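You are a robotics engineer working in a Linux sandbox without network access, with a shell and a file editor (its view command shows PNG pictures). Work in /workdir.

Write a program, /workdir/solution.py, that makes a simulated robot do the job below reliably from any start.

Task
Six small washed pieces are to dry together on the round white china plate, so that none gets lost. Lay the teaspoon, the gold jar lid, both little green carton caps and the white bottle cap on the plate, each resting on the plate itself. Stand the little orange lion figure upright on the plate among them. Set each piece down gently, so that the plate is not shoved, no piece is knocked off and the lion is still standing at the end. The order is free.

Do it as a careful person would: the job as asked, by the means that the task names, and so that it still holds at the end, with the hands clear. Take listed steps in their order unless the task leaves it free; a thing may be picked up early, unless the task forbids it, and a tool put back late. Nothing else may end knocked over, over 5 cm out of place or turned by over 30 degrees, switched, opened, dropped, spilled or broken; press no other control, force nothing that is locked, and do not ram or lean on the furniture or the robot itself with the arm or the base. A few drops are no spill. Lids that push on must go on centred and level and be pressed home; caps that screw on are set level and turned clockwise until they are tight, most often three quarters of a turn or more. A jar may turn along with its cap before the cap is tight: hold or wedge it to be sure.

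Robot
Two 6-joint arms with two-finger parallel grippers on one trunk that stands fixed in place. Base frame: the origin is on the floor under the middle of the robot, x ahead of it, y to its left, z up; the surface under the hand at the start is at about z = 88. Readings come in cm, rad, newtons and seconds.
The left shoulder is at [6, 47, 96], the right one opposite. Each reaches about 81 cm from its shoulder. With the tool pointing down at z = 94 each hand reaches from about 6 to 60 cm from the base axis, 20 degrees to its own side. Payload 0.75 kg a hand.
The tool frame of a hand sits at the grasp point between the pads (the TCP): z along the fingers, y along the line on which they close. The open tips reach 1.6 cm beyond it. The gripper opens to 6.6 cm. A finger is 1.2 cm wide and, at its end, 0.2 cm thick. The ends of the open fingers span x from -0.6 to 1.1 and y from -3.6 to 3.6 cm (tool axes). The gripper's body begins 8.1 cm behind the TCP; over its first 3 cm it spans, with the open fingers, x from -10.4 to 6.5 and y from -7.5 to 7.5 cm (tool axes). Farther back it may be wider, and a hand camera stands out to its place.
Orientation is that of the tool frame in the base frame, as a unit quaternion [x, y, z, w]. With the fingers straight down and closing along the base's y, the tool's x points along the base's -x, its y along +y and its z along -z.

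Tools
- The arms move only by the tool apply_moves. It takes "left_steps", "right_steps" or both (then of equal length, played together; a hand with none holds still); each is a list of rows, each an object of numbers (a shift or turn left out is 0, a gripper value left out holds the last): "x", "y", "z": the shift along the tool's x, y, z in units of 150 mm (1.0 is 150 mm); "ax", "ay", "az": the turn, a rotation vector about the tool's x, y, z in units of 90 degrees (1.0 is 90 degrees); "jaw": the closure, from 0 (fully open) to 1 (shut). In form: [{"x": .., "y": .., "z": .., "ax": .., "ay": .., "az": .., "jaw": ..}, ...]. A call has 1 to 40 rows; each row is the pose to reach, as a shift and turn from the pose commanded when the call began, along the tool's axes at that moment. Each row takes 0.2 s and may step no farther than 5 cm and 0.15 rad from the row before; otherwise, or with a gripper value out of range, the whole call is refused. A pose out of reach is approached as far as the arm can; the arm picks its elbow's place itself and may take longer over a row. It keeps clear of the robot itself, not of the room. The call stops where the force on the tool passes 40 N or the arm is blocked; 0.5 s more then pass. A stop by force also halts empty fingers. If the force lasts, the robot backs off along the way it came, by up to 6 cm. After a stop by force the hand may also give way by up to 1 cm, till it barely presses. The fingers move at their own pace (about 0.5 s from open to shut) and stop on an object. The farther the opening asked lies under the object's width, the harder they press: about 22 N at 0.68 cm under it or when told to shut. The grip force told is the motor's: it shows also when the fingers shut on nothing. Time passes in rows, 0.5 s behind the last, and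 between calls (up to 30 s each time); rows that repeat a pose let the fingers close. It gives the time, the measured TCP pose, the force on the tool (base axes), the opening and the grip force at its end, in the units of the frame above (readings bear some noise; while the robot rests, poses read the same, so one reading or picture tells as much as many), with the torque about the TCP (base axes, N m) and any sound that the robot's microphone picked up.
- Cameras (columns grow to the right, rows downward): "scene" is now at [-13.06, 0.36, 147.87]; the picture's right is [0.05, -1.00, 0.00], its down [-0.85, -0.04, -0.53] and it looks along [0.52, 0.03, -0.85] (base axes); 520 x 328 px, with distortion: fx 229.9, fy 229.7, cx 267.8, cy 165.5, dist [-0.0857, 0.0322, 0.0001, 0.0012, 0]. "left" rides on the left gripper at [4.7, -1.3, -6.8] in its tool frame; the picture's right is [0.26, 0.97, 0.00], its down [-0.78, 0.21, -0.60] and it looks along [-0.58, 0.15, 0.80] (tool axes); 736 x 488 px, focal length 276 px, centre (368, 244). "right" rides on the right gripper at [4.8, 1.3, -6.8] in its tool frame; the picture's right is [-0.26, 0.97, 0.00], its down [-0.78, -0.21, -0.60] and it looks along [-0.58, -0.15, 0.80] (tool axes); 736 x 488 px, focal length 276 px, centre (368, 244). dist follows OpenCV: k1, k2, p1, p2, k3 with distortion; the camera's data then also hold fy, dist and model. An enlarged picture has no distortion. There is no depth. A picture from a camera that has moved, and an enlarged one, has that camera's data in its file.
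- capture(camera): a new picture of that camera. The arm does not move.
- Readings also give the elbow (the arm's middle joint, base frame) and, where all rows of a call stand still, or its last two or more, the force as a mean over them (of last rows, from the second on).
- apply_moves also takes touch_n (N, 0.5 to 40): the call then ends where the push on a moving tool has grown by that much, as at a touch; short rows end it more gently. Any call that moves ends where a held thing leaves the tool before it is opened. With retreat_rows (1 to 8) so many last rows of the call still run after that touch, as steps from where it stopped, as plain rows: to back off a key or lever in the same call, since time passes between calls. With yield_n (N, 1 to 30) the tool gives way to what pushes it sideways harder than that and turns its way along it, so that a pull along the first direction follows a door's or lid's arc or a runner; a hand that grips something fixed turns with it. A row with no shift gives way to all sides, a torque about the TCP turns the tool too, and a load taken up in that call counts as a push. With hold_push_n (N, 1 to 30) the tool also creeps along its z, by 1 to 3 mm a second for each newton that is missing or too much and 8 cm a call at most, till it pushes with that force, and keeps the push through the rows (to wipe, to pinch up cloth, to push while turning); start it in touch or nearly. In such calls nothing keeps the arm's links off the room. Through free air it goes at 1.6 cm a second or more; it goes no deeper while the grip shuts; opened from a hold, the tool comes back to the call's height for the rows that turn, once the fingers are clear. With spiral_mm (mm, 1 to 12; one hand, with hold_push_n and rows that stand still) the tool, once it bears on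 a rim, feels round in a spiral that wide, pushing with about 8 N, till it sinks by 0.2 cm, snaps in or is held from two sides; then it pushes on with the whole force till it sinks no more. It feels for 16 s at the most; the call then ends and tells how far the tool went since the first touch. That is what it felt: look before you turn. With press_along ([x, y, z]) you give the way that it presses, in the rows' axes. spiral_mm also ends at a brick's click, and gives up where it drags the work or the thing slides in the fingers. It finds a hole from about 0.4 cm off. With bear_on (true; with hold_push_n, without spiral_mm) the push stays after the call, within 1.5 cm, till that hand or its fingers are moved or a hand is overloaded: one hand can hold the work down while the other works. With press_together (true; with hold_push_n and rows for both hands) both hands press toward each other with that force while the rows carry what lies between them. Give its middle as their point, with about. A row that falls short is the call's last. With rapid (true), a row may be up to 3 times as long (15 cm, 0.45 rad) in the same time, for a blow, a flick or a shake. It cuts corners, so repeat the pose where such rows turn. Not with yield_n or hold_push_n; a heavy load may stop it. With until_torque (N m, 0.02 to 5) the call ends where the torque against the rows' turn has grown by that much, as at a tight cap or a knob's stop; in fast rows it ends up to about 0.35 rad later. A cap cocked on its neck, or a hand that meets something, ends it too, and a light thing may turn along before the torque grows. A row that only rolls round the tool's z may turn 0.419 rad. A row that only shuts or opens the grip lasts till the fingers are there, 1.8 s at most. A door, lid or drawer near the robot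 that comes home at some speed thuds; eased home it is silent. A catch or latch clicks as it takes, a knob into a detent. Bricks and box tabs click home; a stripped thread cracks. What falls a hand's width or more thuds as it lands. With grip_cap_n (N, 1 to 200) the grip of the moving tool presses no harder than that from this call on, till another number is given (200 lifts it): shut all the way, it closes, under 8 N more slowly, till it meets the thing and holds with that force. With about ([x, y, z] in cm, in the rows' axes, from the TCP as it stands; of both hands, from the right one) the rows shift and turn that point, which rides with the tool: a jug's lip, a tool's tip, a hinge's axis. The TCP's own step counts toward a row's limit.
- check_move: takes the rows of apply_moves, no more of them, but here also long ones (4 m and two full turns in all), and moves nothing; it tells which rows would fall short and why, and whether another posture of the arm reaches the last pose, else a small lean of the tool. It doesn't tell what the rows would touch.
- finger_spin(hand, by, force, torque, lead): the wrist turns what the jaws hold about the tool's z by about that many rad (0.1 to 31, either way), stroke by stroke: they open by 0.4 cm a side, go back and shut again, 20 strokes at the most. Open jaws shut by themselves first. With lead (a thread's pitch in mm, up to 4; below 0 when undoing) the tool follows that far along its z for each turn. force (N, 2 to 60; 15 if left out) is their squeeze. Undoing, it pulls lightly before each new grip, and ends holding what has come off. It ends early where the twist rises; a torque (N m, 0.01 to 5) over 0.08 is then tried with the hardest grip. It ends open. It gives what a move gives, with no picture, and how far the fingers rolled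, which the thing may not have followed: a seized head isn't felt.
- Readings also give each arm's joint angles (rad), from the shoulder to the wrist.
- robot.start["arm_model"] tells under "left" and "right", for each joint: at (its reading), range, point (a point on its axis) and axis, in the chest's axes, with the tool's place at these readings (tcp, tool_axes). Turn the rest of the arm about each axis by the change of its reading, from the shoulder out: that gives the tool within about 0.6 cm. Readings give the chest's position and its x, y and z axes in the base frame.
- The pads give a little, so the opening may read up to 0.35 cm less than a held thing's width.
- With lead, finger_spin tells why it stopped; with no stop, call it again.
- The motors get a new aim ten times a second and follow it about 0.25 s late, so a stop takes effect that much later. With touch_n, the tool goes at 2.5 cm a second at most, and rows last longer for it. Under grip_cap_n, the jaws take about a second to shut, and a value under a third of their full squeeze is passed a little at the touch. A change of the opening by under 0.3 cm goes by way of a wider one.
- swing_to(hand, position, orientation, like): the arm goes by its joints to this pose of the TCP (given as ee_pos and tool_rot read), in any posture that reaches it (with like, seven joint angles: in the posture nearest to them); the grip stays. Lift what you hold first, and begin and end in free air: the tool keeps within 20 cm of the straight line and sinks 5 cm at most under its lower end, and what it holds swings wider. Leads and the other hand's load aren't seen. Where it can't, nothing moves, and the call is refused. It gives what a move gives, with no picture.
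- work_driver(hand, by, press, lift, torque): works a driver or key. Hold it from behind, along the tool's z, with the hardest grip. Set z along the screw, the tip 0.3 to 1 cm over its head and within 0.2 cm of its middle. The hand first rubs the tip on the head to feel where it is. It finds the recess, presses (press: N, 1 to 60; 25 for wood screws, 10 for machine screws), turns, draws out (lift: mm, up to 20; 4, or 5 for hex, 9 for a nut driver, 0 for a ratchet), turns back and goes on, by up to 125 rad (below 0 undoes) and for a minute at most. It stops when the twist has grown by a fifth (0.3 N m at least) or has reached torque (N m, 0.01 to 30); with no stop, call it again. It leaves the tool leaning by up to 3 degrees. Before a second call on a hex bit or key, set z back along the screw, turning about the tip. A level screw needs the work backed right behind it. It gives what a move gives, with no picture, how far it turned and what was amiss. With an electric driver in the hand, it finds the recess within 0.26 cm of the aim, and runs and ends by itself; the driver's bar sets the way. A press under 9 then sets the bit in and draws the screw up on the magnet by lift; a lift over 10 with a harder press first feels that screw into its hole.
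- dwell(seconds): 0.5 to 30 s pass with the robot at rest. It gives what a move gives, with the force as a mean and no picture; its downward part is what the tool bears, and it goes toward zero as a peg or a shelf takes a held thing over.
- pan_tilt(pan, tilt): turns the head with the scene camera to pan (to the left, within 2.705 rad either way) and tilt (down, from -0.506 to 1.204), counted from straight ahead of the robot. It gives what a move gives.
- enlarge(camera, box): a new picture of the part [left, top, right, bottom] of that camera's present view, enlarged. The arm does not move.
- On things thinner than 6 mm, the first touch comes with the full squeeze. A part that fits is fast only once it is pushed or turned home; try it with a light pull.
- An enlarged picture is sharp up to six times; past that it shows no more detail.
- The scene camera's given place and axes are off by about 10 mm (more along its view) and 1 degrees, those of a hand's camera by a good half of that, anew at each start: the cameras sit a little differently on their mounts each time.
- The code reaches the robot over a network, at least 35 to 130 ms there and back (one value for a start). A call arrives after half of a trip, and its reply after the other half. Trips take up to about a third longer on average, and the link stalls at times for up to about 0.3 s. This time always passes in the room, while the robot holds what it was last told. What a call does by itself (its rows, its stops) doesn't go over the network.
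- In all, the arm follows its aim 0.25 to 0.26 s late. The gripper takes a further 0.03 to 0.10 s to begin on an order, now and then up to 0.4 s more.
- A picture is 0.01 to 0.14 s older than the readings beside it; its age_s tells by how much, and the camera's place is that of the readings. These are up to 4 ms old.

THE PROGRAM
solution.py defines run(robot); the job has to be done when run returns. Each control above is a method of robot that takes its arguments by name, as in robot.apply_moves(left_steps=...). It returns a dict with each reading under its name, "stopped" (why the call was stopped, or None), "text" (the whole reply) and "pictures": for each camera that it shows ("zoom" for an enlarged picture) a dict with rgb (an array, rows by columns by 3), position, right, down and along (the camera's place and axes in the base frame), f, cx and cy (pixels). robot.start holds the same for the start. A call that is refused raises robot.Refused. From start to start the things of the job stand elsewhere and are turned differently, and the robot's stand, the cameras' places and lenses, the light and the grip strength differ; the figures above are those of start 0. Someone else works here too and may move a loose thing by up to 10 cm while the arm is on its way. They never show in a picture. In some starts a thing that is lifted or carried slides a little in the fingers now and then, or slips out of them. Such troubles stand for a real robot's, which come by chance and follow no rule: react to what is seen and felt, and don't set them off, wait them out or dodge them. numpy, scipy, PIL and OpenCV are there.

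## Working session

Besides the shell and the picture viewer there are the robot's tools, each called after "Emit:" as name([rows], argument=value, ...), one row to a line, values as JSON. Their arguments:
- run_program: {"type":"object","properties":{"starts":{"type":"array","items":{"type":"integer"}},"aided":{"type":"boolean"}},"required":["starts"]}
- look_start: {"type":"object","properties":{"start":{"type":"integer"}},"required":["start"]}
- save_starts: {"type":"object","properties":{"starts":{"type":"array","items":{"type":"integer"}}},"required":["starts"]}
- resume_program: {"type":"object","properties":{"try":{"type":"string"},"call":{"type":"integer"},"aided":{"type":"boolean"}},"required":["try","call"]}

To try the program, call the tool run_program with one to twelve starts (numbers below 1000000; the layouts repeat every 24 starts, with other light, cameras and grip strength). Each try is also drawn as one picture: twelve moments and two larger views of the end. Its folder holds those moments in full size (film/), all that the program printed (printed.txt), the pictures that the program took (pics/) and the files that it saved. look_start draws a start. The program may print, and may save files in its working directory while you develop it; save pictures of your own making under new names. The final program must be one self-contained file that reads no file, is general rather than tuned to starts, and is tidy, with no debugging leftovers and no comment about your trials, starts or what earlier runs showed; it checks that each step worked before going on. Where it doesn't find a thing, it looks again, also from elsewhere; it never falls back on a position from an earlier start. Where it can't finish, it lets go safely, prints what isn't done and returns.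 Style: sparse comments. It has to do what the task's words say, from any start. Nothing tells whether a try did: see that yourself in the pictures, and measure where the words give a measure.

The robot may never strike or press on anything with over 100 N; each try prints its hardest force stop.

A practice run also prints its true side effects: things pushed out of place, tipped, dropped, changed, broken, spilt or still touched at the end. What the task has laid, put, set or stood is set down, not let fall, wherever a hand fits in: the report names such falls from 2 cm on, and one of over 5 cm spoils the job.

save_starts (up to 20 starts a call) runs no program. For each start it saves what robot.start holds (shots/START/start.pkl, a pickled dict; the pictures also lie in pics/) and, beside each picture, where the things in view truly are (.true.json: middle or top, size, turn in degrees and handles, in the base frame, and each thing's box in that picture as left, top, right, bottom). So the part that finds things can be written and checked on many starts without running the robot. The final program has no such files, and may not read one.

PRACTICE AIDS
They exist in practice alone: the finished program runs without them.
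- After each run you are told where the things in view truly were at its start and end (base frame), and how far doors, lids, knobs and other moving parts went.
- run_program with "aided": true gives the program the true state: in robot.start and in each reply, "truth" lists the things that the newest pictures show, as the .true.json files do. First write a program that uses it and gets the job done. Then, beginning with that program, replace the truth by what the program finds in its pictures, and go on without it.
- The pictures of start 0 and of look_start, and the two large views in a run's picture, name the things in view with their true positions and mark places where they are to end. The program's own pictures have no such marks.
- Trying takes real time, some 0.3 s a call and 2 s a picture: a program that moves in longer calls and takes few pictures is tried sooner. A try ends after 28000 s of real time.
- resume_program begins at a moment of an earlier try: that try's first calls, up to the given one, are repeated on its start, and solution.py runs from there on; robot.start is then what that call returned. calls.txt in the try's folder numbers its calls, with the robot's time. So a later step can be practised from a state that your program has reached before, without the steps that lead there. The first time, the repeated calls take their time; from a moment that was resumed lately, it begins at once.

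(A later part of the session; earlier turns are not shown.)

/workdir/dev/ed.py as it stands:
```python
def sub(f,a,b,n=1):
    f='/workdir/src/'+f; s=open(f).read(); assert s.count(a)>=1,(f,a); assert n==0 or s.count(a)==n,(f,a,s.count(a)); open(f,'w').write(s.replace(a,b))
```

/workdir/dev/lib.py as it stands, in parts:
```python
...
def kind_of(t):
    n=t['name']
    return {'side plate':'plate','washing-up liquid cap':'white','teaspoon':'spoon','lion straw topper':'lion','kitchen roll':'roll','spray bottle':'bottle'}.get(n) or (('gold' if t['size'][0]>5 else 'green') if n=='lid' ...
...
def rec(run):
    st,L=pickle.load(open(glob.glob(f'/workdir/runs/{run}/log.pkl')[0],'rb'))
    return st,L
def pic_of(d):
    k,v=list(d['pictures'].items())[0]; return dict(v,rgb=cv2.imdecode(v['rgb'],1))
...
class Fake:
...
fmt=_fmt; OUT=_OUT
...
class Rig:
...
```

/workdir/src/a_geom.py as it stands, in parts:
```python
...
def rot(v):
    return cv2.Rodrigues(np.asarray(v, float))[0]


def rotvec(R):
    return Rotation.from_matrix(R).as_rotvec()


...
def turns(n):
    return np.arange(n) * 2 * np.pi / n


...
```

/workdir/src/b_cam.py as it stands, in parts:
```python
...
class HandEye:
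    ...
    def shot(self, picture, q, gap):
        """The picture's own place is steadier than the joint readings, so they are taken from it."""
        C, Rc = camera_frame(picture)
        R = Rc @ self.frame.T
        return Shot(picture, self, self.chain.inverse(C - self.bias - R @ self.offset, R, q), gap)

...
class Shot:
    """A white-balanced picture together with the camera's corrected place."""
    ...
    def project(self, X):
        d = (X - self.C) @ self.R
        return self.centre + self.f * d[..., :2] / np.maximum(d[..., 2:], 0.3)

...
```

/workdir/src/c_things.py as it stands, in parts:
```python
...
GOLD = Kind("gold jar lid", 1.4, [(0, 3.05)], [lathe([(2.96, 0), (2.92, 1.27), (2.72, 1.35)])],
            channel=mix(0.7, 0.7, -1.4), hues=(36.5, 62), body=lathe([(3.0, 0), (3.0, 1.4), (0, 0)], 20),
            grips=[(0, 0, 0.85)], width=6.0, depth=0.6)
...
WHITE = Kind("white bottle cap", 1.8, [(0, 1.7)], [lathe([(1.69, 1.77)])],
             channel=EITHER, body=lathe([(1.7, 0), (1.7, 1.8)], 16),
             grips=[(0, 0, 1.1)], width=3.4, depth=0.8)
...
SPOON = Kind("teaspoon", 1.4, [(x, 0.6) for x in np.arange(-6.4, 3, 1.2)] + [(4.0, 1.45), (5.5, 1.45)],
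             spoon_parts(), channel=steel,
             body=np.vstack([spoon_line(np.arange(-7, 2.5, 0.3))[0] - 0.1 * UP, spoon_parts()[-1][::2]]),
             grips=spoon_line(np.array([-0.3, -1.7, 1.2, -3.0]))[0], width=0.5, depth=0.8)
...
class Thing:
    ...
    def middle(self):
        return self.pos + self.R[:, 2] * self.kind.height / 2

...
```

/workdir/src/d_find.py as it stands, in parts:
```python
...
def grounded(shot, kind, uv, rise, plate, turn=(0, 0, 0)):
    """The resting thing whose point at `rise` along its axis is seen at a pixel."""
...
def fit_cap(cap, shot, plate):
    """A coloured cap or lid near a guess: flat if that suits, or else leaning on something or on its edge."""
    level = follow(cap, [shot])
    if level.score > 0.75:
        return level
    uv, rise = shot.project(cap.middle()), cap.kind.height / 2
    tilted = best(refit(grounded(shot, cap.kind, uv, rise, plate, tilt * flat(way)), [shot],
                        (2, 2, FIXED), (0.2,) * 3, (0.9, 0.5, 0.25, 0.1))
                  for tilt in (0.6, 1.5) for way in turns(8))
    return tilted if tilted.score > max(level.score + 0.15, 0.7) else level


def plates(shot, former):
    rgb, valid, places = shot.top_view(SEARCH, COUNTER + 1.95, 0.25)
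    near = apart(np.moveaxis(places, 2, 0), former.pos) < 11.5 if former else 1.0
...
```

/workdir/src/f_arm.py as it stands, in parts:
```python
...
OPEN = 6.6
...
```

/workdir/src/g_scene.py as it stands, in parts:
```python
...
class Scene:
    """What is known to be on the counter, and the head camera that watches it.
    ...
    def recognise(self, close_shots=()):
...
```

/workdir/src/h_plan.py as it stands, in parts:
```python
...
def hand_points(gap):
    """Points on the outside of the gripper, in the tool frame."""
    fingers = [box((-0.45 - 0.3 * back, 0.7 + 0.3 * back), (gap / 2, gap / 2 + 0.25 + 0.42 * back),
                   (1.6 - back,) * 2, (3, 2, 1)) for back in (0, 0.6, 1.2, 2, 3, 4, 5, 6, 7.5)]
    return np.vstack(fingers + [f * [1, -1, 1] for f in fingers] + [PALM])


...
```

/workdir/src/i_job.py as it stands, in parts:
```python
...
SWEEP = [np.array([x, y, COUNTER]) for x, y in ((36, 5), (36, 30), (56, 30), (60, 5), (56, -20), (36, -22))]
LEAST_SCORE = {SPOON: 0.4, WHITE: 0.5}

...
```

```bash
cd /workdir/src; cat h_plan.py
```

```text
# Planning

LEANS = (0.0, 0.15, 0.3, 0.4, 0.5, 0.58, 0.65, 0.72)
STEEP_LEANS = (-0.75, -0.6, -0.45, 0.0, 0.3, 0.5, 0.72, 0.88)
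TWISTS = np.arange(-1.8, 1.81, 0.3)
TRAVEL = COUNTER + 7.0
BLOCKED = 100.0
PALM = np.vstack([box((-3.3, 3.3), (-7.5, 7.5), (-10, -7.5), (3, 9, 2)),
                  box((4.4, 6.6), (-2.6, 2.6), (-9.2, -6.6), (3, 5, 2)),
                  box((-10.5, -4), (-2.3, 2.3), (-13.5, -9.7), (4, 3, 2)),
                  box((-3.2, 3.2), (-3.2, 3.2), (-24, -12), (2, 2, 4))])


@lru_cache(maxsize=64)
def hand_points(gap):
    """Points on the outside of the gripper, in the tool frame."""
    fingers = [box((-0.45 - 0.3 * back, 0.7 + 0.3 * back), (gap / 2, gap / 2 + 0.25 + 0.42 * back),
                   (1.6 - back,) * 2, (3, 2, 1)) for back in (0, 0.6, 1.2, 2, 3, 4, 5, 6, 7.5)]
    return np.vstack(fingers + [f * [1, -1, 1] for f in fingers] + [PALM])


def columns(things):
    """Things as upright cylinders: x, y, radius and top."""
    rows = [np.c_[t.discs(), np.full(len(t.kind.discs), t.top())] for t in things]
    return np.vstack(rows + [np.zeros((1, 4))])


def clearance(points, poses, obstacles):
    X = np.vstack([pose[:3] + points @ tool(*pose[3:]).T for pose in poses])
    beside = np.hypot(X[:, :1] - obstacles[:, 0], X[:, 1:2] - obstacles[:, 1]) - obstacles[:, 2]
    over = X[:, 2:] - obstacles[:, 3]
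    tall = obstacles[:, 3] > TRAVEL
    return (np.maximum(beside, over) - 0.7 * tall).min()


def tip_height(pose):
    return pose[2] - 1.6 * np.cos(pose[4]) - max(0.7 * np.sin(pose[4]), -0.45 * np.sin(pose[4]))


def raised(pose, rise):
    return pose + [0, 0, rise, 0, 0, 0]


def at_height(pose, tips):
    return raised(pose, tips - tip_height(pose))


def around(arm, thing):
    return arm.radial(thing.pos) + TWISTS


def in_hand(thing, p, R):
    return Thing(thing.kind, R.T @ (thing.pos - p), R.T @ thing.R)


def in_room(held, p, R):
    return Thing(held.kind, p + R @ held.pos, R @ held.R)


class Site:
    """The surroundings of a place where a piece is taken up or set down."""

    def __init__(self, place, others):
        self.plate = next((t for t in others if t.kind is PLATE and apart(place, t.pos) < 9.8), None)
        self.obstacles = columns(t for t in others if t is not self.plate)

    def lift(self, pose, gap):
        """How far a pose has to be raised for the hand to clear what is under it."""
        X = pose[:3] + hand_points(gap) @ tool(*pose[3:]).T
        return max(0.0, (surface(X, self.plate) + 0.25 - X[:, 2]).max())

    def room(self, arm, pose, gap):
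        return clearance(hand_points(gap), [pose, arm.drawn_in(raised(pose, 3.5), STRETCH)], self.obstacles)

    def effort(self, arm, pose, gap):
        """How awkward a pose is; over BLOCKED where the hand would touch something or can't reach."""
        room = self.room(arm, pose, gap)
        excess = max(0.0, 0.1 - room) + max(0.0, arm.overreach(raised(pose, 1.0))[0]) / 3
        return (0.3 * wrap(pose[3] - arm.radial(pose)) ** 2 + 2 * max(0.0, 1.2 - room) ** 2 + abs(pose[4])
                + BLOCKED * (1 + excess) * (excess > 0))

    def grasp_pose(self, piece, grip, heading, lean, gap):
        p = piece.grip(grip) - tool(heading, lean) @ [0.15, 0, 1.6 - piece.kind.depth]
        pose = np.r_[p, heading, lean, 0]
        return raised(pose, self.lift(pose, gap))

    def release_gap(self, arm, pose, width):
        *gaps, least = (min(OPEN, width + slack) for slack in (2.0, 1.5, 1.0, 0.8))
        return next((gap for gap in gaps if self.room(arm, pose, gap) > 0.3
                     and self.lift(pose, gap) < self.lift(pose, least) + 0.1), least)


@dataclass
class Plan:
    """An arm takes a piece by one of its grips from a pose, with the fingers `gap` apart, to its goal."""
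    cost: float
    arm: Arm
    piece: Thing
    grip: int
    pose: np.ndarray
    gap: float
    goal: Thing = None


def cheapest(plans):
    return min(plans, key=lambda plan: plan.cost, default=None)


def easiest(arm, options):
    """The cheapest of the pairs of cost and pose that the arm's joints allow."""
    return next(((cost, pose) for cost, pose in sorted(options, key=lambda option: option[0])
                 if arm.can_take(arm.drawn_in(pose))), (np.inf, None))


def grasps(arm, piece, others, grip=0):
    """The easiest clear grasp of a piece for each lean, and from each end if it is long.
    Its further grips are tried where the first is out of reach."""
    site, way, plans = Site(piece.grip(grip), others), piece.way(), []
    leans = LEANS + (0.8, 0.88) if piece.kind is LION else LEANS
    skews = np.arange(-5, 5) * np.pi / 10 if piece.kind is LION else np.zeros(1)
    sides = [around(arm, piece)] if way is None else [way + skews, way + np.pi + skews]
    deep = piece.grip(grip)[2] - (0.45 if piece.kind is SPOON else 0.2)

    def skew(pose):
        return 0.0 if way is None else abs(np.sin(pose[3] - way))

    for lean, headings in itertools.product(STEEP_LEANS if piece.askew() else leans, sides):
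        for slack in (2.0, 1.0):
            gap = min(OPEN, piece.kind.width + slack)
            poses = [site.grasp_pose(piece, grip, heading, lean, gap) for heading in headings]
            options = [(site.effort(arm, pose, gap) + 20 * skew(pose), pose) for pose in poses
                       if tip_height(pose) < deep and (slack > 1 or skew(pose) < 0.6)]
            cost, pose = easiest(arm, [option for option in options if option[0] < BLOCKED])
            if pose is not None:
                plans.append(Plan(cost + 2 - slack, arm, piece, grip, pose, gap))
                break
    if len(plans) < 4 and grip + 1 < len(piece.kind.grips):
        plans += [replace(plan, cost=plan.cost + 0.5) for plan in grasps(arm, piece, others, grip + 1)]
    return plans


def levelling(held, goal):
    """The lean and the roll that give a held piece its goal's attitude, and how far they fall short."""
    up = DOWN @ held.R @ goal.R[2]
    lean = np.clip(np.arctan2(up[0], up[2]), STEEP_LEANS[0], STEEP_LEANS[-1])
    roll = np.clip(up[1] / np.cos(lean), -0.4, 0.4) if goal.kind is LION and abs(up[1]) > 0.05 else 0.0
    return lean, roll, np.arccos(np.clip(tool(0, lean, roll)[2] @ DOWN @ up, -1, 1))


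def placing(arm, held, goal, others, near=None):
    """The cost and the pose of the easiest way to have a held piece just touch down at its goal.
    A heading close to `near` is preferred."""
    site, (lean, roll, askew) = Site(goal.middle(), others), levelling(held, goal)
    if goal.kind is LION and askew > 0.25:
        return np.inf, None
    headings, costs = around(arm, goal), np.zeros(len(TWISTS))
    if goal.way() is not None:
        headings = bearing(goal.R @ (tool(0, lean, roll) @ held.R)[0]) + np.array([0, -0.1, 0.1])
        costs = np.array([0, 0.2, 0.2])
    if near is not None:
        costs = costs + np.abs(wrap(headings - near))
    gap, options = min(OPEN, goal.kind.width + 1.0), []
    for heading, cost in zip(headings, costs):
        R = tool(heading, lean, roll)
        piece = in_room(held, 0, R)
        piece = touching(replace(piece, pos=piece.pos + goal.middle() - piece.middle()), site.plate)
        pose = np.r_[piece.pos - R @ held.pos, heading, lean, roll]
        lift = site.lift(pose, gap)
        pose = raised(pose, lift)
        options.append((cost + 3 * lift + 8 * askew + site.effort(arm, pose, gap), pose))
    return easiest(arm, options)


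def plan_transfer(takes, goal, others):
    """The best of some grasps for taking their piece to a goal, or None."""
    if any(gap_between(goal, t) < 0.4 for t in others if t.kind is not PLATE):
        return None
    plans = []
    for take in takes:
        if take.arm.distance(goal.pos) < 71:
            held = in_hand(take.piece, take.pose[:3], tool(*take.pose[3:]))
            plans.append(replace(take, goal=goal, cost=take.cost + placing(take.arm, held, goal, others)[0]))
    return cheapest(plan for plan in plans if plan.cost < BLOCKED)


def route(arm, start, end, points, obstacles):
    """The cost and the poses of the shortest clear way, straight or by one corner."""
    aside = np.r_[flat(bearing(end - start) + np.pi / 2), 0, 0, 0]
    ways = [[end]] + [[arm.drawn_in(arm.between(start, end, share) + offset * aside), end]
                      for offset in (4, -4, 8, -8, 13, -13) for share in (0.5, 0.15, 0.85)]
    chosen = np.inf, [end]
    for poses in ways:
        legs = list(zip([start] + poses, poses))
        length = sum(np.linalg.norm(b[:3] - a[:3]) for a, b in legs)
        if length > chosen[0] or any(arm.distance(corner) < 18 for corner in poses[:-1]):
            continue
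        room = clearance(points, [arm.between(a, b, t) for a, b in legs
                                  for t in np.linspace(0, 1, 3 + int(apart(a, b) / 1.5))], obstacles)
        cost = length + 40 * max(0.0, 1.2 - room) + 10 * BLOCKED * (room < 0)
        if cost < chosen[0]:
            chosen = cost, poses
    return chosen


def arrange(plate, laid, waiting, arms):
    """Goals for the first waiting piece that leave room for the others, the best first. The pieces
    are to lie apart and near the middle, the lion on the flat, each within easy reach of its arm."""
    fixed = np.vstack([t.discs() for t in laid] + [np.zeros((0, 3))]) - np.r_[plate.pos[:2], 0]
    owner = np.repeat(np.arange(len(waiting)), [len(t.kind.discs) for t in waiting])
    along, radius = np.vstack([t.kind.discs for t in waiting]).T
    group = np.r_[owner, np.full(len(fixed), -1)]
    i, j = np.nonzero(np.triu(group[:, None] != group))
    radii = np.r_[radius, fixed[:, 2]]
    shoulders = np.array([arm.chain.shoulder[:2] for arm in arms]) - plate.pos[:2]
    lion, spoon = (np.array([t.kind is kind for t in waiting]) for kind in (LION, SPOON))
    facing = np.array([arm.radial(plate.pos) + np.pi * (np.cos(t.yaw() - arm.radial(t.pos)) < 0)
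                       for t, arm in zip(waiting, arms)])

    def strain(x):
        xy, yaw = x[:-1].reshape(-1, 2), x[-1]
        centres = xy[owner] + along[:, None] * flat(yaw)[:2]
        every = np.vstack([centres, fixed[:, :2]])
        gaps = np.linalg.norm(every[i] - every[j], axis=1) - radii[i] - radii[j]
        outer = np.linalg.norm(centres, axis=1) + radius
        reach = np.linalg.norm(xy - shoulders, axis=1)
        far = np.clip((reach - 55) / 8, 0.3, 1.5)
        return np.maximum(0, np.r_[1.5 * (1.5 - gaps), 4 * (0.9 - gaps), 0.3 * (outer - 6.3) / (1 + spoon[owner]),
                                   4 * (outer - 8.8), 2 * lion * (np.linalg.norm(xy, axis=1) - 4.0),
                                   0.06 * (reach - 55), 0.7 * (reach - 64.5),
                                   1.2 * spoon * far * np.abs(wrap(yaw - facing))])

    rng = np.random.default_rng(0)
    starts = [np.r_[rng.uniform(-5, 5, 2 * len(waiting)), facing[spoon].sum() + rng.normal(0, 0.5)] for _ in range(24)]
    goals = []
    for fit in sorted((least_squares(strain, x, max_nfev=25, ftol=1e-3) for x in starts), key=lambda fit: fit.cost):
        goal = Thing(waiting[0].kind, plate.pos + np.r_[fit.x[:2], 0], rot(fit.x[-1] * UP))
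        if within_plate(goal, plate, 0.6) and all(apart(goal.pos, t.pos) > 1.0 for t in goals):
            goals.append(touching(goal, plate))
    return goals


class Planner:
    """Chooses which piece goes where next, and by which arm."""

    def __init__(self, scene, arms):
        self.scene, self.arms, self.failed, self.evictions = scene, arms, [], 0

    def takes(self, arm, piece, others):
        """The grasps of a piece; one that has failed costs more each time."""
        tried = [plan.pose[4] for plan in self.failed if plan.arm is arm and apart(plan.piece.pos, piece.pos) < 1.5]
        return [replace(take, cost=take.cost + 5 ** tried.count(take.pose[4]) - 1)
                for take in grasps(arm, piece, others)]

    def likely_arm(self, piece):
        slack = 1.5 if piece.kind in (SPOON, LION) else 4.5
        to_plate = [arm.distance(self.scene.plate.pos) for arm in self.arms]
        efforts = [max(arm.distance(piece.pos), far - slack) for arm, far in zip(self.arms, to_plate)]
        return self.arms[int(np.argmin(efforts if min(efforts) < 67 else to_plate))]

    def goals(self, piece, arm, others):
        rest = [t for t in others if t.kind in PIECES]
        laid = [t for t in rest if over_plate(t, self.scene.plate)]
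        waiting = [t for t in rest if t not in laid]
        return arrange(self.scene.plate, laid, [piece] + waiting, [arm] + [self.likely_arm(t) for t in waiting])

    def direct(self, piece, others):
        """A move onto the plate."""
        for arm in sorted(self.arms, key=lambda arm: arm is not self.likely_arm(piece)):
            takes = self.takes(arm, piece, others)
            for goal in self.goals(piece, arm, others)[:6] if takes else []:
                plan = plan_transfer(takes, goal, others)
                if plan and apart(goal.pos, piece.pos) > 0.5:
                    return plan
        return None

    def spots(self, piece, attitudes, cost):
        """Bare places on the counter for a piece, the cheapest first."""
        spots = [Thing(piece.kind, [x, y, COUNTER] - R[:, 2] * piece.kind.height / 2, R)
                 for x in range(28, 56, 3) for y in range(-24, 31, 3) for R in attitudes]
        return (touching(spot, None) for spot in sorted(spots, key=cost) if self.scene.bare(spot))

    def onto_counter(self, piece, others, attitudes, cost):
        """Moves to bare spots, by the nearer arm first."""
        for arm in sorted(self.arms, key=lambda arm: arm.distance(piece.pos)):
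            takes = self.takes(arm, piece, others)
            spots = self.spots(piece, attitudes, lambda spot: cost(arm, spot) + 0.1 * apart(spot.pos, piece.pos))
            plans = (plan_transfer(takes, spot, others) for spot in itertools.islice(spots, 150 if takes else 0))
            yield from itertools.islice(filter(None, plans), 20)

    def by_way_of(self, piece, others, attitudes, cost, going_on):
        """A move to a spot on the counter from which it is easy to go on."""
        pairs = ((plan, going_on(plan.goal, others)) for plan in self.onto_counter(piece, others, attitudes, cost))
        plans = (replace(plan, cost=plan.cost + sequel.cost) for plan, sequel in pairs if sequel)
        return cheapest(itertools.islice(plans, 5))

    def relay(self, piece, others):
        """A move to where the arm that is nearer to the plate can take the piece over."""
        second = min(self.arms, key=lambda arm: arm.distance(self.scene.plate.pos))
        yaws = turns(8) if piece.kind is SPOON else [0.0]
        return self.by_way_of(
            piece, others, [rot(yaw * UP) for yaw in yaws],
            lambda arm, spot: max(arm.distance(spot.pos), second.distance(spot.pos), 54)
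            + 4 * (piece.kind is SPOON) * abs(np.sin(spot.yaw() - second.radial(spot.pos))), self.direct)

    def stand_up(self, lion, others):
        """A move that stands the fallen lion on the counter."""
        plans = self.onto_counter(lion, others, [np.eye(3)], lambda arm, spot: abs(arm.distance(spot.pos) - 40))
        return cheapest(itertools.islice(plans, 5))

    def turn_round(self, lion, others):
        """A move that lays the fallen lion so that it can be stood up."""
        attitudes = [rot(1.45 * flat(turn) if lion.upturned() else turn * UP) @ lion.R for turn in turns(12)]
        return self.by_way_of(
            lion, others, attitudes,
            lambda arm, spot: abs(arm.distance(spot.pos) - 38) + 10 * abs(np.sin(spot.way() - arm.radial(spot.pos))),
            self.stand_up)

    def onward(self, piece, others):
        first, second = (self.stand_up, self.turn_round) if piece.fallen() else (self.direct, self.relay)
        return first(piece, others) or second(piece, others)

    def uncrowd(self, piece, others):
        """A move that takes a neighbour off the plate, where that lets the fingers get at a piece."""
        near = [t for t in others if t.kind in PIECES and self.scene.done(t) and gap_between(t, piece) < 2.5]
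        if not near or self.evictions > 4 or not self.onward(piece, [t for t in others if t not in near]):
            return None
        self.evictions += 1
        moves = (self.onto_counter(t, self.scene.things(but=t), [rot(t.yaw() * UP)], lambda arm, spot: 0)
                 for t in sorted(near, key=lambda t: gap_between(t, piece)))
        return next(itertools.chain.from_iterable(moves), None)

    def next_plan(self):
        """Pieces that lie amiss on the plate come first, and those that keep failing last."""
        scene = self.scene
        waiting = [t for t in scene.pieces if not scene.done(t)]
        astray = [t for t in waiting if gap_between(t, scene.plate) < 0][::-1]
        waiting = sorted(astray, key=lambda t: t.kind not in scene.upset) + [t for t in waiting if t not in astray]
        for piece in sorted(waiting, key=lambda t: sum(plan.piece.kind is t.kind for plan in self.failed) // 3):
            plan = self.onward(piece, scene.things(but=piece)) or self.uncrowd(piece, scene.things(but=piece))
            if plan:
                return plan
        return self.make_room(waiting)

    def make_room(self, waiting):
        """A move of a piece that is in the way of a waiting one."""
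        laid = [t for t in self.scene.pieces if t not in waiting and t.kind is not LION]
        for piece, blocker in itertools.product(waiting, laid[::-1]):
            others = [t for t in self.scene.things(but=piece) if t is not blocker]
            if not piece.fallen() and self.direct(piece, others):
                plan = self.direct(blocker, self.scene.things(but=blocker))
                if plan:
                    return plan
        return None
```

```bash
cd /workdir; rm -rf src_v7; cp -r src src_v7; cd dev; export OMP_NUM_THREADS=1 OPENBLAS_NUM_THREADS=1
python - <<'E'
from ed import sub
sub('i_job.py', 'LEAST_SCORE = {SPOON: 0.4, WHITE: 0.5}', 'LEAST_SCORE = {SPOON: 0.4, GOLD: 0.45, WHITE: 0.5}')
sub('d_find.py', '''                  for tilt in (0.6, 1.5) for way in turns(8))
    return tilted if tilted.score > max(level.score + 0.15, 0.7) else level
''', '''                  for tilt in (0.6, 1.5) for way in turns(8))
    if tilted.score < max(level.score + 0.15, 0.7):
        return level
    return replace(grounded(shot, cap.kind, shot.project(tilted.middle()), rise, plate, rotvec(tilted.R)),
                   score=tilted.score)
''')
E
python build.py; cat t66.py; cat lib.py; cat ../runs/020_start36/calls.txt | sed -n 85,100p
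```

```text
1864 lines
from lib import *
ims=[]
for run,P,calls in (('020_start40',(50.16,-17.57),(41,44,46,59,61)),('020_start41',(49.68,-22.22),(41,42,44,56,60))):
    j=Rig(run); S=dict(shots_of(j,j.L,36,62)); g=Thing(GOLD,np.r_[P,88]); row=[];row2=[]
    for c in calls:
        s=S[c]; f=close_pose(g,s,(0.4,)) if s.q is not None else follow(g,[s]); print(run,c,fmt(f))
        row.append(crop(s,g.middle(),4.2,240,s.outline(f.parts())[0]))
        s2=Shot.__new__(Shot); s2.__dict__.update(s.__dict__); s2.rgb=np.dstack([s.layer(GOLD.channel)*1.3+0.1]*3); row2.append(crop(s2,g.middle(),4.2,240))
    ims+=[np.hstack(row),np.hstack(row2)]
cv2.imwrite('/workdir/m1.png',np.vstack(ims)[...,::-1])
import glob,pickle,json,sys,time
for _f in sorted(glob.glob('/workdir/src/[a-z]_*.py')): exec(compile(open(_f).read(),_f,'exec'))
from an import load,montage
np.set_printoptions(precision=2,suppress=True,linewidth=200)
def show(shot,pts=(),col=(255,0,0),im=None):
    im=np.clip(shot.rgb*200,0,255).astype(np.uint8) if im is None else im
    for u in pts:
        if abs(u).max()<3000: cv2.circle(im,(int(round(u[0])),int(round(u[1]))),0,col,-1)
    return im
def kind_of(t):
    n=t['name']
    return {'side plate':'plate','washing-up liquid cap':'white','teaspoon':'spoon','lion straw topper':'lion','kitchen roll':'roll','spray bottle':'bottle'}.get(n) or (('gold' if t['size'][0]>5 else 'green') if n=='lid' else None)
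exec(open('/workdir/dev/tail.py').read().split('class _Rec')[0])
cv2.setNumThreads(1)
def rec(run):
    st,L=pickle.load(open(glob.glob(f'/workdir/runs/{run}/log.pkl')[0],'rb'))
    return st,L
def pic_of(d):
    k,v=list(d['pictures'].items())[0]; return dict(v,rgb=cv2.imdecode(v['rgb'],1))
class End(BaseException): pass
class Fake:
    Refused=RuntimeError
    def __init__(s,run,stop=None):
        s.start,s.L=rec(run); s.i=0; s.stop=stop or len(s.L)
    def __getattr__(s,name):
        def call(**kw):
            if s.i>=s.stop: raise End
            n,k,d=s.L[s.i]; s.i+=1; _LOG.append(0)
            if n!=name: print('diverged at',s.i,n,name); raise End
            return dict(d,pictures={k:dict(v,rgb=cv2.imdecode(v['rgb'],1)) for k,v in d['pictures'].items()})
        return call
def replay(run,stop=None):
    _LOG.clear(); _OUT.clear(); j=Job(Fake(run,stop))
    try: j.work()
    except End: pass
    return j
def lags(run):
    st,L=rec(run); out=[]; ch={h:Chain(st['arm_model'][h],np.array(st['chest position'])) for h in('left','right')}; cmd={}; last={}
    for i,(n,kw,d) in enumerate(L):
        if n=='swing_to':
            h=kw['hand']; cmd[h]=np.array(kw['position']),Rotation.from_quat(kw['orientation']).as_matrix(); last[h]=np.array(d[h+'_joint angles'])[JOINTS]
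        if n=='apply_moves':
            h='left' if 'left_steps' in kw else 'right'; rows=kw[h+'_steps']; r=rows[-1]; p,R=cmd[h]; q=np.array(d[h+'_joint angles'])[JOINTS]
            o0=ch[h].inverse(p,R,last[h]); cmd[h]=p+R@np.array([r['x'],r['y'],r['z']])*15,R@rot(np.array([r['ax'],r['ay'],r['az']])*np.pi/2)
            o=ch[h].inverse(*cmd[h],q); out.append((i+1,h,len(rows),q-last[h],o-o0,q-o,apart(ch[h].forward(q)[3][4],ch[h].shoulder),d)); last[h]=q
    return out
fmt=_fmt; OUT=_OUT
def sets(pat='*',every=1):
    for f in sorted(glob.glob(f'/workdir/dev/set_{pat}.pkl')):
        x,out=pickle.load(open(f,'rb')); eye=HeadEye(); eye.x=x
        for k,pics,T in (out[:1]+out[2:])[::every]:
            yield f[17:-4],k,[Shot(dict(p,rgb=cv2.imdecode(p['rgb'],1)),eye) for p in pics],T
def crop(shot,X,half=3.2,size=240,pts=None):
    c=shot.project(X); h=half*shot.f/shot.depth(X); k=size/(2*h)
    M=np.array([[k,0,size/2-k*c[0]],[0,k,size/2-k*c[1]]]); im=cv2.warpAffine(np.clip(shot.rgb*200,0,255).astype(np.uint8),M,(size,size),flags=cv2.INTER_CUBIC)
    if pts is not None and len(pts):
        for u in shot.project(pts)@M[:,:2].T+M[:,2]:
            if abs(u).max()<3000: cv2.circle(im,(int(u[0]),int(u[1])),1,(0,0,255),-1)
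    return im
def shots_of(j,L,a,b=None):
    out=[]
    for i,(n,k,d) in list(enumerate(L))[:b]:
        if 'left_joint angles' in d:
            for arm in j.arms: arm.read(d)
        if i>=a and d['pictures']:
            if n=='enlarge': out.append((i+1,Shot(pic_of(d),j.head)))
            elif k['camera']!='scene':
                arm=j.arms[k['camera']=='right']; out.append((i+1,arm.eye.shot(pic_of(d),arm.q,arm.gap)))
    return out
def true(L,i,kind):
    for n,k,d in L[:i][::-1]:
        t=[t for t in d.get('truth') or [] if kind_of(t)==kind]
        if t: return t[0]
class Rig:
    def __init__(s,run):
        st,s.L=rec(run); c=pickle.load(open(f'/workdir/dev/cal_{run}.pkl','rb')); s.head=HeadEye(); s.head.x=c[0]
        r=type('R',(),dict(start=st)); s.arms=[Arm(r,h) for h in('left','right')]
        for a,v in zip(s.arms,c[1:]): a.eye.x,a.eye.offset,a.eye.bias,a.eye.frame=v
def views(run):
    j=Rig(run); off,out=pickle.load(open(f'/workdir/dev/idx_{run}.pkl','rb')); S=dict(shots_of(j,j.L,8))
    for i,P,T in out: yield i,S[i],Thing(PLATE,np.r_[P['plate']['centre'][:2]+off,88]),P['spoon'],T,off
85 169.9 s apply_moves
86 170.0 s enlarge
87 170.1 s enlarge
88 170.2 s enlarge
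89 170.3 s enlarge
90 177.6 s apply_moves
91 177.7 s capture
92 179.9 s apply_moves
93 180.0 s capture
94 181.7 s apply_moves
95 182.7 s apply_moves
96 184.3 s apply_moves
97 186.7 s apply_moves
98 190.9 s apply_moves
99 191.0 s capture
100 191.1 s enlarge
```

```bash
cd /workdir/dev; export OMP_NUM_THREADS=1 OPENBLAS_NUM_THREADS=1
cat > t67.py <<'E'
from lib import *
run='020_start36'
j=Rig(run); L=j.L
for i in (85,88,89,90,91,92,93):
    n,k,d=L[i-1]
    t=[t for t in d.get('truth') or [] if kind_of(t)=='lion']
    print(i,n,list(k), d.get('left_ee_pos'), t[0].get('centre') if t else None)
# path of call 90
arm=j.arms[0]
cmd=None
for i,(n,kw,d) in enumerate(L[:90]):
    if n=='swing_to' and kw['hand']=='left':
        cmd=np.array(kw['position']),Rotation.from_quat(kw['orientation']).as_matrix()
    if n=='apply_moves' and 'left_steps' in kw:
        p,R=cmd
        P=[(p+R@np.array([r['x'],r['y'],r['z']])*15,R@rot(np.array([r['ax'],r['ay'],r['az']])*np.pi/2),r['jaw']) for r in kw['left_steps']]
        cmd=P[-1][:2]
        if i==89:
            for p,R,jaw in P:
                X=p+hand_points(round(OPEN*(1-jaw),1))@R.T
                beside=np.hypot(X[:,0]-38,X[:,1]-27)-1.9; over=X[:,2]-92.2
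                print(p.round(1), 'low',X[:,2].min().round(1),'clear',np.maximum(beside,over).min().round(1))
E
python t67.py
```

```text
85 apply_moves ['right_steps'] [24.87, 41.1, 113.55] [38.0, 27.0, 90.0]
88 enlarge ['camera', 'box'] None [38.0, 27.0, 90.0]
89 enlarge ['camera', 'box'] None [38.0, 27.0, 90.0]
90 apply_moves ['left_steps'] [38.93, 21.47, 96.91] [31.4, 28.6, 89.6]
91 capture ['camera'] None [31.4, 28.6, 89.6]
92 apply_moves ['left_steps'] [38.83, 21.35, 91.3] [31.4, 28.6, 89.6]
93 capture ['camera'] None [31.4, 28.6, 89.6]
[ 25.3  40.8 113.5] low 111.7 clear 19.5
[ 25.4  40.7 112.9] low 111.1 clear 18.9
[ 25.7  40.3 112.6] low 110.8 clear 18.6
[ 26.   39.8 112.2] low 110.4 clear 18.2
[ 26.4  39.1 111.7] low 110.0 clear 17.8
[ 26.9  38.5 111.1] low 109.4 clear 17.2
[ 27.5  37.7 110.4] low 108.7 clear 16.5
[ 28.2  36.8 109.7] low 108.0 clear 15.8
[ 28.8  35.9 108.9] low 107.2 clear 15.0
[ 29.5  34.9 108.1] low 106.4 clear 14.2
[ 30.3  33.9 107.3] low 105.5 clear 13.3
[ 31.   32.8 106.4] low 104.6 clear 12.4
[ 31.8  31.7 105.5] low 103.7 clear 11.5
[ 32.6  30.7 104.6] low 102.8 clear 10.6
[ 33.3  29.6 103.7] low 101.9 clear 9.7
[ 34.1  28.5 102.9] low 101.1 clear 8.9
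[ 35.1  27.3 102.5] low 100.7 clear 8.5
[ 35.8  26.3 101.6] low 99.9 clear 7.7
[ 36.4  25.3 100.9] low 99.1 clear 6.9
[ 37.   24.4 100.1] low 98.4 clear 6.2
[37.6 23.6 99.5] low 97.7 clear 5.5
[38.1 22.9 98.9] low 97.2 clear 5.0
[38.5 22.3 98.4] low 96.7 clear 4.5
[38.8 21.8 98. ] low 96.3 clear 4.1
[39.1 21.4 97.7] low 96.0 clear 3.9
[39.2 21.2 97.5] low 95.8 clear 4.1
[39.3 21.1 97.5] low 95.7 clear 4.0
[39.3 21.1 97.5] low 95.7 clear 4.0
```

```bash
cd /workdir/dev; export OMP_NUM_THREADS=1 OPENBLAS_NUM_THREADS=1
cat > t68.py <<'E'
from lib import *
for run in ('020_start41','020_start40','019_start21'):
    st,L=rec(run)
    r=Fake(run); sc=Scene(r)
    # first look, uncalibrated
    pics=[(i,n,d) for i,(n,k,d) in enumerate(L[:12]) if n=='enlarge']
    sc.overview=Shot(pic_of(pics[0][2]),sc.eye); sc.tiles=[Shot(pic_of(p[2]),sc.eye) for p in pics[1:4]]
    sc.recognise()
    print(run,[fmt(t) for t in sc.pieces])
    print([(t['name'],t.get('centre')) for t in st['truth'] if kind_of(t) in('gold','green')])
E
python t68.py; (timeout 500 python sim.py plain 0 12 -q | tail -5)
```

```text
020_start41 ['<gold 48.44,-21.78,88.00 yaw-3 tilt0 s0.78>', '<teasp 39.70,-33.72,88.00 yaw73 tilt0 s0.90>', '<green 38.54,15.88,88.00 yaw0 tilt0 s1.00>', '<green 38.76,-19.84,88.00 yaw-0 tilt0 s1.00>', '<white 29.61,11.95,88.00 yaw0 tilt0 s1.00>', '<lion 56.52,8.04,88.00 yaw49 tilt0 s1.00>']
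[('lid', [50.0, -22.0, 88.7]), ('lid', [39.0, 16.0, 88.5]), ('lid', [40.0, -20.0, 88.5])]
020_start40 ['<gold 51.67,-15.97,88.00 yaw-0 tilt0 s0.93>', '<teasp 29.09,-25.95,88.00 yaw-96 tilt0 s1.00>', '<green 40.95,21.79,88.00 yaw0 tilt0 s1.00>', '<green 41.71,-14.01,88.00 yaw-0 tilt0 s1.00>', '<white 31.92,17.72,88.00 yaw-0 tilt0 s1.00>', '<lion 61.02,12.25,88.00 yaw-22 tilt0 s0.96>']
[('lid', [50.0, -17.0, 88.7]), ('lid', [39.0, 21.0, 88.5]), ('lid', [40.0, -15.0, 88.5])]
019_start21 ['<gold 50.18,-16.78,88.00 yaw0 tilt0 s0.96>', '<teasp 31.80,-29.16,88.00 yaw-50 tilt0 s1.00>', '<green 38.91,21.62,88.00 yaw0 tilt0 s1.00>', '<green 40.07,-14.82,88.00 yaw0 tilt0 s1.00>', '<white 29.85,17.50,88.00 yaw-0 tilt0 s1.00>', '<lion 59.44,17.68,88.00 yaw-94 tilt0 s1.00>']
[('lid', [50.0, -17.0, 88.7]), ('lid', [39.0, 21.0, 88.5]), ('lid', [40.0, -15.0, 88.5])]
```

```bash
cd /workdir/src; cat a_geom.py b_cam.py e_cal.py
```

```text
"""Lay five small pieces on a plate and stand a lion figure among them.

The head camera surveys the counter, each arm is calibrated against what lies there, and the
hand cameras guide every grasp and every set-down. Lengths are in cm, angles in rad.
"""
import itertools
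from dataclasses import dataclass, field, replace
from functools import lru_cache

import cv2
import numpy as np
from scipy.optimize import least_squares
from scipy.spatial.transform import Rotation

COUNTER = 88.0
UP = np.array([0.0, 0.0, 1.0])
DOWN = np.diag([-1.0, 1.0, -1.0])
JOINTS = [0, 1, 3, 4, 5, 6]


# Geometry

def rot(v):
    return cv2.Rodrigues(np.asarray(v, float))[0]


def rotvec(R):
    return Rotation.from_matrix(R).as_rotvec()


def tool(heading, lean=0.0, roll=0.0):
    """Fingers down, closing across `heading`, their tips swung towards it by `lean` and left by `roll`."""
    return rot(heading * UP) @ rot([0, -lean, 0]) @ rot([roll, 0, 0]) @ DOWN


def wrap(angle):
    return (angle + np.pi) % (2 * np.pi) - np.pi


def bearing(v):
    return np.arctan2(v[1], v[0])


def flat(angle):
    return np.array([np.cos(angle), np.sin(angle), 0.0])


def turns(n):
    return np.arange(n) * 2 * np.pi / n


def apart(a, b):
    return np.hypot(a[0] - b[0], a[1] - b[1])


def box(x, y, z, n):
    """A grid of points over three spans."""
    return np.array(list(itertools.product(*(np.linspace(*span, k) for span, k in zip((x, y, z), n)))))


def lathe(profile, n=48):
    """Rings of points, one for each radius and height."""
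    a = turns(n)
    return np.vstack([np.c_[r * np.cos(a), r * np.sin(a), np.full(n, z)] for r, z in profile])


class Chain:
    """Kinematics of one arm."""

    def __init__(self, model, chest):
        self.at = np.array(model["at"])[JOINTS]
        self.range = np.array(model["range"])[JOINTS]
        self.points = np.array(model["point"])[JOINTS] + chest
        axes = np.array(model["axis"])[JOINTS]
        self.axes = axes / np.linalg.norm(axes, axis=1, keepdims=True)
        self.tcp = np.array(model["tcp"]) + chest
        self.frame = Rotation.from_matrix(np.array(model["tool_axes"]).T).as_matrix()
        self.shoulder = self.points[1]

    def forward(self, q):
        """Tool position and frame, and each joint's axis and a point on it."""
        R, t, axes, points = np.eye(3), np.zeros(3), [], []
        for axis, point, turn in zip(self.axes, self.points, q - self.at):
            axes.append(R @ axis)
            points.append(R @ point + t)
            Q = rot(axis * turn)
            t, R = t + R @ (point - Q @ point), R @ Q
        return R @ self.tcp + t, R @ self.frame, np.array(axes), np.array(points)

    def inverse(self, p, R, q):
        """Joint angles near q for a tool pose, or None."""
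        for _ in range(25):
            p0, R0, axes, points = self.forward(q)
            error = np.r_[p - p0, rotvec(R @ R0.T)]
            if np.abs(error).max() < 1e-5:
                return q
            step = np.linalg.lstsq(np.c_[np.cross(axes, p0 - points), axes].T, error, rcond=1e-5)[0]
            q = q + step * min(1.0, 0.4 / np.abs(step).max())
        return None


# Cameras and pictures

def mix(*weights):
    return lambda rgb: rgb @ np.float32(weights)


BRIGHT, DARK = mix(1 / 3, 1 / 3, 1 / 3), mix(-1 / 3, -1 / 3, -1 / 3)
EITHER = mix(1 / 3, 1 / 3, 1 / 3)  # brightness, with edges of both signs


def steel(rgb):
    """Polished steel is dark and, unlike a shadow, mirrors the room's warm tones; vivid colours count as ground."""
    warmth = np.log((rgb[..., 0] + 0.08) / (rgb[..., 1] + 0.08)).clip(-0.03, 0.12)
    value = np.minimum(3.5 * warmth + 0.42 * (0.9 - rgb.mean(2)), 0.37)
    vivid = cv2.dilate(np.clip((np.ptp(rgb, axis=2) - 0.25) / 0.1, 0, 1), np.ones((5, 5), np.uint8))
    return cv2.morphologyEx(value * (1 - vivid), cv2.MORPH_CLOSE, np.ones((3, 3), np.uint8))


def camera_frame(picture):
    axes = np.stack([picture["right"], picture["down"], picture["along"]], 1)
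    return np.array(picture["position"], float), Rotation.from_matrix(axes).as_matrix()


class HeadEye:
    """The head camera; x is the turn and the shift of its mount."""
    spread = np.array([0.015] * 3 + [1.0] * 3)

    def __init__(self):
        self.x = np.zeros(6)

    def place(self, shot):
        C, R = shot.given
        return C + R @ self.x[3:], R @ rot(self.x[:3])

    def slopes(self, shot, X, g):
        """How residuals with gradient g at the points X change with x."""
        return -np.c_[np.cross(X - shot.C, g) @ shot.R, g @ shot.R]


class HandEye:
    """A hand camera and the true geometry of its arm; x is the turn and the shift of the
    mount, the offset of each joint, its give under gravity, and the shift of the arm's base."""
    spread = np.array([0.012] * 3 + [0.6, 0.6, 1.0] + [0.02] * 3 + [0.07] * 3 + [0.01] * 6 + [0.15] * 3)

    def __init__(self, chain):
        self.chain, self.x = chain, np.zeros(21)
        self.offset = self.bias = self.frame = None

    def learn_mount(self, views):
        """The nominal mount, from pairs of joint readings and pictures."""
        tools = [self.chain.forward(q)[:2] for q, _ in views]
        cameras = [camera_frame(picture) for _, picture in views]
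        fit = np.linalg.lstsq(np.vstack([np.c_[R, np.eye(3)] for _, R in tools]),
                              np.hstack([c[0] - t[0] for c, t in zip(cameras, tools)]), rcond=None)[0]
        self.offset, self.bias = fit[:3], fit[3:]
        self.frame = Rotation.from_matrix([t[1].T @ c[1] for c, t in zip(cameras, tools)]).mean().as_matrix()

    def shot(self, picture, q, gap):
        """The picture's own place is steadier than the joint readings, so they are taken from it."""
        C, Rc = camera_frame(picture)
        R = Rc @ self.frame.T
        return Shot(picture, self, self.chain.inverse(C - self.bias - R @ self.offset, R, q), gap)

    def load(self, q):
        p, R, axes, points = self.chain.forward(q)
        return np.cross(axes, p - 11 * R[:, 2] - points)[:, 2] / [1, 50, 30, 10, 10, 10]

    def bend(self, q):
        return self.x[6:12] + self.x[12:18] * self.load(q)

    def tool(self, q):
        p, R = self.chain.forward(q + self.bend(q))[:2]
        return p + self.x[18:], R

    def joints(self, p, R, near):
        q = self.chain.inverse(p - self.x[18:], R, near)
        return None if q is None else q - self.bend(q - self.bend(q))

    def place(self, shot):
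        p, R = shot.hand = self.tool(shot.q)
        return p + R @ (self.offset + self.frame @ self.x[3:6]), R @ self.frame @ rot(self.x[:3])

    def slopes(self, shot, X, g):
        axes, points = self.chain.forward(shot.q + self.bend(shot.q))[2:]
        joints = np.cross(X, g) @ axes.T - g @ np.cross(axes, points).T
        return -np.c_[np.cross(X - shot.C, g) @ shot.R, g @ shot.R, joints, joints * self.load(shot.q), g]


def finger(side, gap, top):
    """Corners of one finger in the tool frame, from its tip back to z = top."""
    return np.array([[x, side * (gap / 2 + y), 1.6 - back] for back in (0.0, 1.6 - top)
                     for x in (-0.41 - 0.154 * back, 0.70 + 0.209 * back)
                     for y in (0.1, 0.24 + 0.408 * back)])


class Shot:
    """A white-balanced picture together with the camera's corrected place."""

    def __init__(self, picture, eye, q=None, gap=None):
        rgb = cv2.GaussianBlur(np.asarray(picture["rgb"], np.float32), (0, 0), 0.6)
        pixels = rgb[::4, ::4].reshape(-1, 3)
        low = pixels.min(1)
        self.rgb = rgb / np.median(pixels[low >= np.percentile(low, 70)], 0).clip(20)
        self.size, self.layers = np.array(rgb.shape[1::-1]), {}
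        self.f, self.centre = picture["f"], np.array([picture["cx"], picture["cy"]]) - 0.5
        self.eye, self.q, self.gap, self.given = eye, q, gap, camera_frame(picture)
        self.update()
        self.mask_fingers()

    def update(self):
        self.C, self.R = self.eye.place(self)
        self.sightings = {}

    def layer(self, channel):
        if channel not in self.layers:
            self.layers[channel] = channel(self.rgb)
        return self.layers[channel]

    def fingers(self, top):
        p, R = self.hand
        return [p + finger(side, self.gap, top) @ R.T for side in (-1, 1)]

    def mask_fingers(self):
        hidden = np.zeros(self.rgb.shape[:2], np.uint8)
        for corners in self.fingers(-6.0) if self.q is not None else []:
            hull = cv2.convexHull(self.project(corners).astype(np.int32))
            cv2.fillConvexPoly(hidden, hull, 1)
        self.hidden = cv2.dilate(hidden, np.ones((7, 7), np.uint8))

    def mask_arms(self):
        black = cv2.morphologyEx(np.uint8(self.rgb.max(2) < 0.45), cv2.MORPH_OPEN, np.ones((5, 5), np.uint8))
        self.hidden = cv2.dilate(black, np.ones((7, 7), np.uint8))

    def depth(self, X):
        return (X - self.C) @ self.R[:, 2]

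    def project(self, X):
        d = (X - self.C) @ self.R
        return self.centre + self.f * d[..., :2] / np.maximum(d[..., 2:], 0.3)

    def ground(self, uv, z):
        ray = self.R @ np.r_[(uv - self.centre) / self.f, 1.0]
        return self.C + ray * (z - self.C[2]) / min(ray[2], -1e-3)

    def sample(self, image, uv, outside=0.0):
        uv = uv.astype(np.float32)
        return cv2.remap(image, uv[..., 0], uv[..., 1], cv2.INTER_LINEAR, borderValue=outside)

    def shows(self, uv):
        return self.sample(self.hidden, uv, 1) == 0

    def top_view(self, area, z, step, channel=None):
        """The picture laid on the plane at z: pixels, where they are valid, and their places."""
        x, y = np.meshgrid(*(np.arange(low, high, step) for low, high in zip(*area)))
        X = np.dstack([x, y, np.full_like(x, z)])
        uv = self.project(X)
        image = self.layer(channel) if channel else self.rgb
        return self.sample(image, uv), self.shows(uv) & (self.depth(X) > 1), X

    def outline(self, parts):
        """Points along the silhouette of convex parts, and its outward normals in the picture."""
        points, normals, hulls = [], [], []
        for part in parts:
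            part = part[self.depth(part) > 1.0]
            if len(part) < 4:
                continue
            uv = self.project(part)
            ring = cv2.convexHull(uv.astype(np.float32), returnPoints=False).ravel()
            side = np.roll(uv[ring], -1, 0) - uv[ring]
            length = np.linalg.norm(side, axis=1) + 1e-9
            stretch = length * self.depth(part[ring] + part[np.roll(ring, -1)] - self.C)
            ends = np.cumsum(stretch)
            along = np.linspace(0, ends[-1], int(np.clip(length.sum() / 3, 12, 160)), endpoint=False)
            i = np.searchsorted(ends, along)
            share = ((ends[i] - along) / stretch[i])[:, None]
            points.append(share * part[ring][i] + (1 - share) * part[np.roll(ring, -1)][i])
            normal = side[:, ::-1] * [1, -1] / length[:, None]
            normals.append(normal[i])
            hulls.append((normal, (normal * uv[ring]).sum(1)))
        if not points:
            return np.zeros((0, 3)), np.zeros((0, 2))
        owner = np.repeat(np.arange(len(points)), [len(p) for p in points])
        points, normals = np.vstack(points), np.vstack(normals)
        uv, keep = self.project(points), np.ones(len(points), bool)
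        for k, (normal, offset) in enumerate(hulls):
            keep &= (owner == k) | ((uv @ normal.T - offset).max(1) > 0.5)
        return points[keep], normals[keep]

    def edges(self, X, normals, channel, span, least=0.03, masked=True):
        """Search along the normals for the steepest drop of a colour channel.
        Gives the points with an edge, its pixel and normal, and how many points were in view."""
        if not len(X):
            return X, normals, normals, 0
        steps = np.arange(-span - 1, span + 1.1, 0.5)
        uv = self.project(X)
        line = uv[:, None] + steps[:, None] * normals[:, None]
        seen = ((line > 0) & (line < self.size - 1)).all((1, 2))
        if masked:
            seen &= self.shows(uv[:, None] + np.array([-2, 0, 2])[:, None] * normals[:, None]).all(1)
        value = self.sample(self.layer(channel), line)
        drop = value[:, :-3] - value[:, 3:]
        if channel is EITHER:
            drop = np.maximum(drop, -0.6 * drop)
        if masked:
            drop *= self.shows(line)[:, :-3] & self.shows(line)[:, 3:]
        j = drop.argmax(1)
        i = np.flatnonzero(seen & (j > 0) & (j < drop.shape[1] - 1) & (drop.max(1) > least))
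        a, b, c = (drop[i, j[i] + k] for k in (-1, 0, 1))
        shift = steps[j[i]] + 0.75 + 0.25 * (a - c) / (a - 2 * b + c - 1e-9)
        return X[i], uv[i] + shift[:, None] * normals[i], normals[i], int(seen.sum())

    def misfit(self, X, pixels, normals):
        """Distances of projected points from their edges, and the gradient by the points."""
        d = (X - self.C) @ self.R
        across = (normals * d[:, :2]).sum(1) / d[:, 2]
        g = np.c_[normals, -across] * (self.f / d[:, 2:]) @ self.R.T
        return ((self.project(X) - pixels) * normals).sum(1), g


# Calibration

def finger_outline(shot):
    X, normals = shot.outline(shot.fingers(-2.5))
    near_tip = (X - shot.hand[0]) @ shot.hand[1][:, 2] > -1.0
    return X[near_tip], normals[near_tip]


def find_fingers(eye, shots):
    """Shift a hand camera's mount until the fingertips lie where every picture is dark."""
    shot = shots[0]
    dark = (np.max([s.rgb.mean(2) for s in shots], 0) < 0.45).astype(np.float32)
    X, normals = finger_outline(shot)
    shifts = np.stack(np.meshgrid(*(np.arange(-k, k, 0.15) for k in (1.8, 1.8, 3.0))), -1).reshape(-1, 3)
    uv = shot.project(X[::2] - (shifts @ shot.R.T)[:, None])
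    score = (shot.sample(dark, uv - 5 * normals[::2]) - shot.sample(dark, uv + 5 * normals[::2])).mean(1)
    eye.x[3:6] += shifts[np.argmax(score - 0.003 * (shifts ** 2).sum(1))]


def rough_sighting(shot, thing):
    middle, near = thing.middle(), []
    if shot.q is None:
        near = [shot.project(middle)]
    elif thing.kind.hues:
        near = [uv for uv in blobs(shot, thing.kind) if apart(shot.ground(uv, middle[2]), middle) < 7]
    if len(near) != 1:
        return np.zeros((0, 3)), np.zeros((0, 2)), np.zeros((0, 2))
    return np.array([middle] * 2), np.array(near * 2), np.eye(2)


def calibrate(shots, things):
    """Fit all cameras, the arms' geometry and the things' places to the pictures together.
    Gives each camera's median misfit in pixels."""
    eyes = list(dict.fromkeys(s.eye for s in shots))
    first = dict(zip(eyes, np.cumsum([0] + [len(e.x) for e in eyes])))
    spread = np.hstack([e.spread for e in eyes] + [np.full(2 * len(things), 10.0)])
    base = len(spread) - 2 * len(things)
    for eye in eyes:
        if isinstance(eye, HandEye):
            find_fingers(eye, [s for s in shots if s.eye is eye])
    for shot in shots:
        shot.update()
    for span in (None, 10, 6, 3, 2, 2):
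        terms = []
        for shot in shots:
            shot.mask_fingers()
            if shot.q is not None:
                X, uv, normals, _ = shot.edges(*finger_outline(shot), DARK, span or 10, 0.15, masked=False)
                terms.append((shot, None, (X - shot.hand[0]) @ shot.hand[1], uv, normals))
            for k, thing in enumerate(things):
                if span:
                    X, uv, normals, _ = shot.edges(*shot.outline(thing.parts()), thing.kind.channel, span)
                else:
                    X, uv, normals = rough_sighting(shot, thing)
                terms.append((shot, k, X - thing.pos, uv, normals))
        for scale in [span / 4] * 2 if span else [40, 20, 10, 5, 3]:
            rows, residuals, misfits = [], [], {eye: [] for eye in eyes}
            for shot, k, own, uv, normals in terms:
                X = shot.hand[0] + own @ shot.hand[1].T if k is None else things[k].pos + own
                r, g = shot.misfit(X, uv, normals)
                row, slopes = np.zeros((len(r), len(spread))), shot.eye.slopes(shot, X, g)
                if k is None:
                    slopes[:, 6:] = 0
                else:
                    row[:, base + 2 * k:base + 2 * k + 2] = g[:, :2]
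                    misfits[shot.eye].extend(np.abs(r))
                row[:, first[shot.eye]:first[shot.eye] + len(shot.eye.x)] = slopes
                rows.append(row)
                residuals.append(r)
            x = np.hstack([e.x for e in eyes] + [np.zeros(2 * len(things))])
            step = robust_step(np.vstack(rows), np.hstack(residuals), scale, x, spread)
            for eye in eyes:
                eye.x += step[first[eye]:first[eye] + len(eye.x)]
            for thing, move in zip(things, step[base:].reshape(-1, 2)):
                thing.pos[:2] += move
            for shot in shots:
                shot.update()
    return {eye: np.median(m) if len(m) > 100 else np.inf for eye, m in misfits.items()}
```

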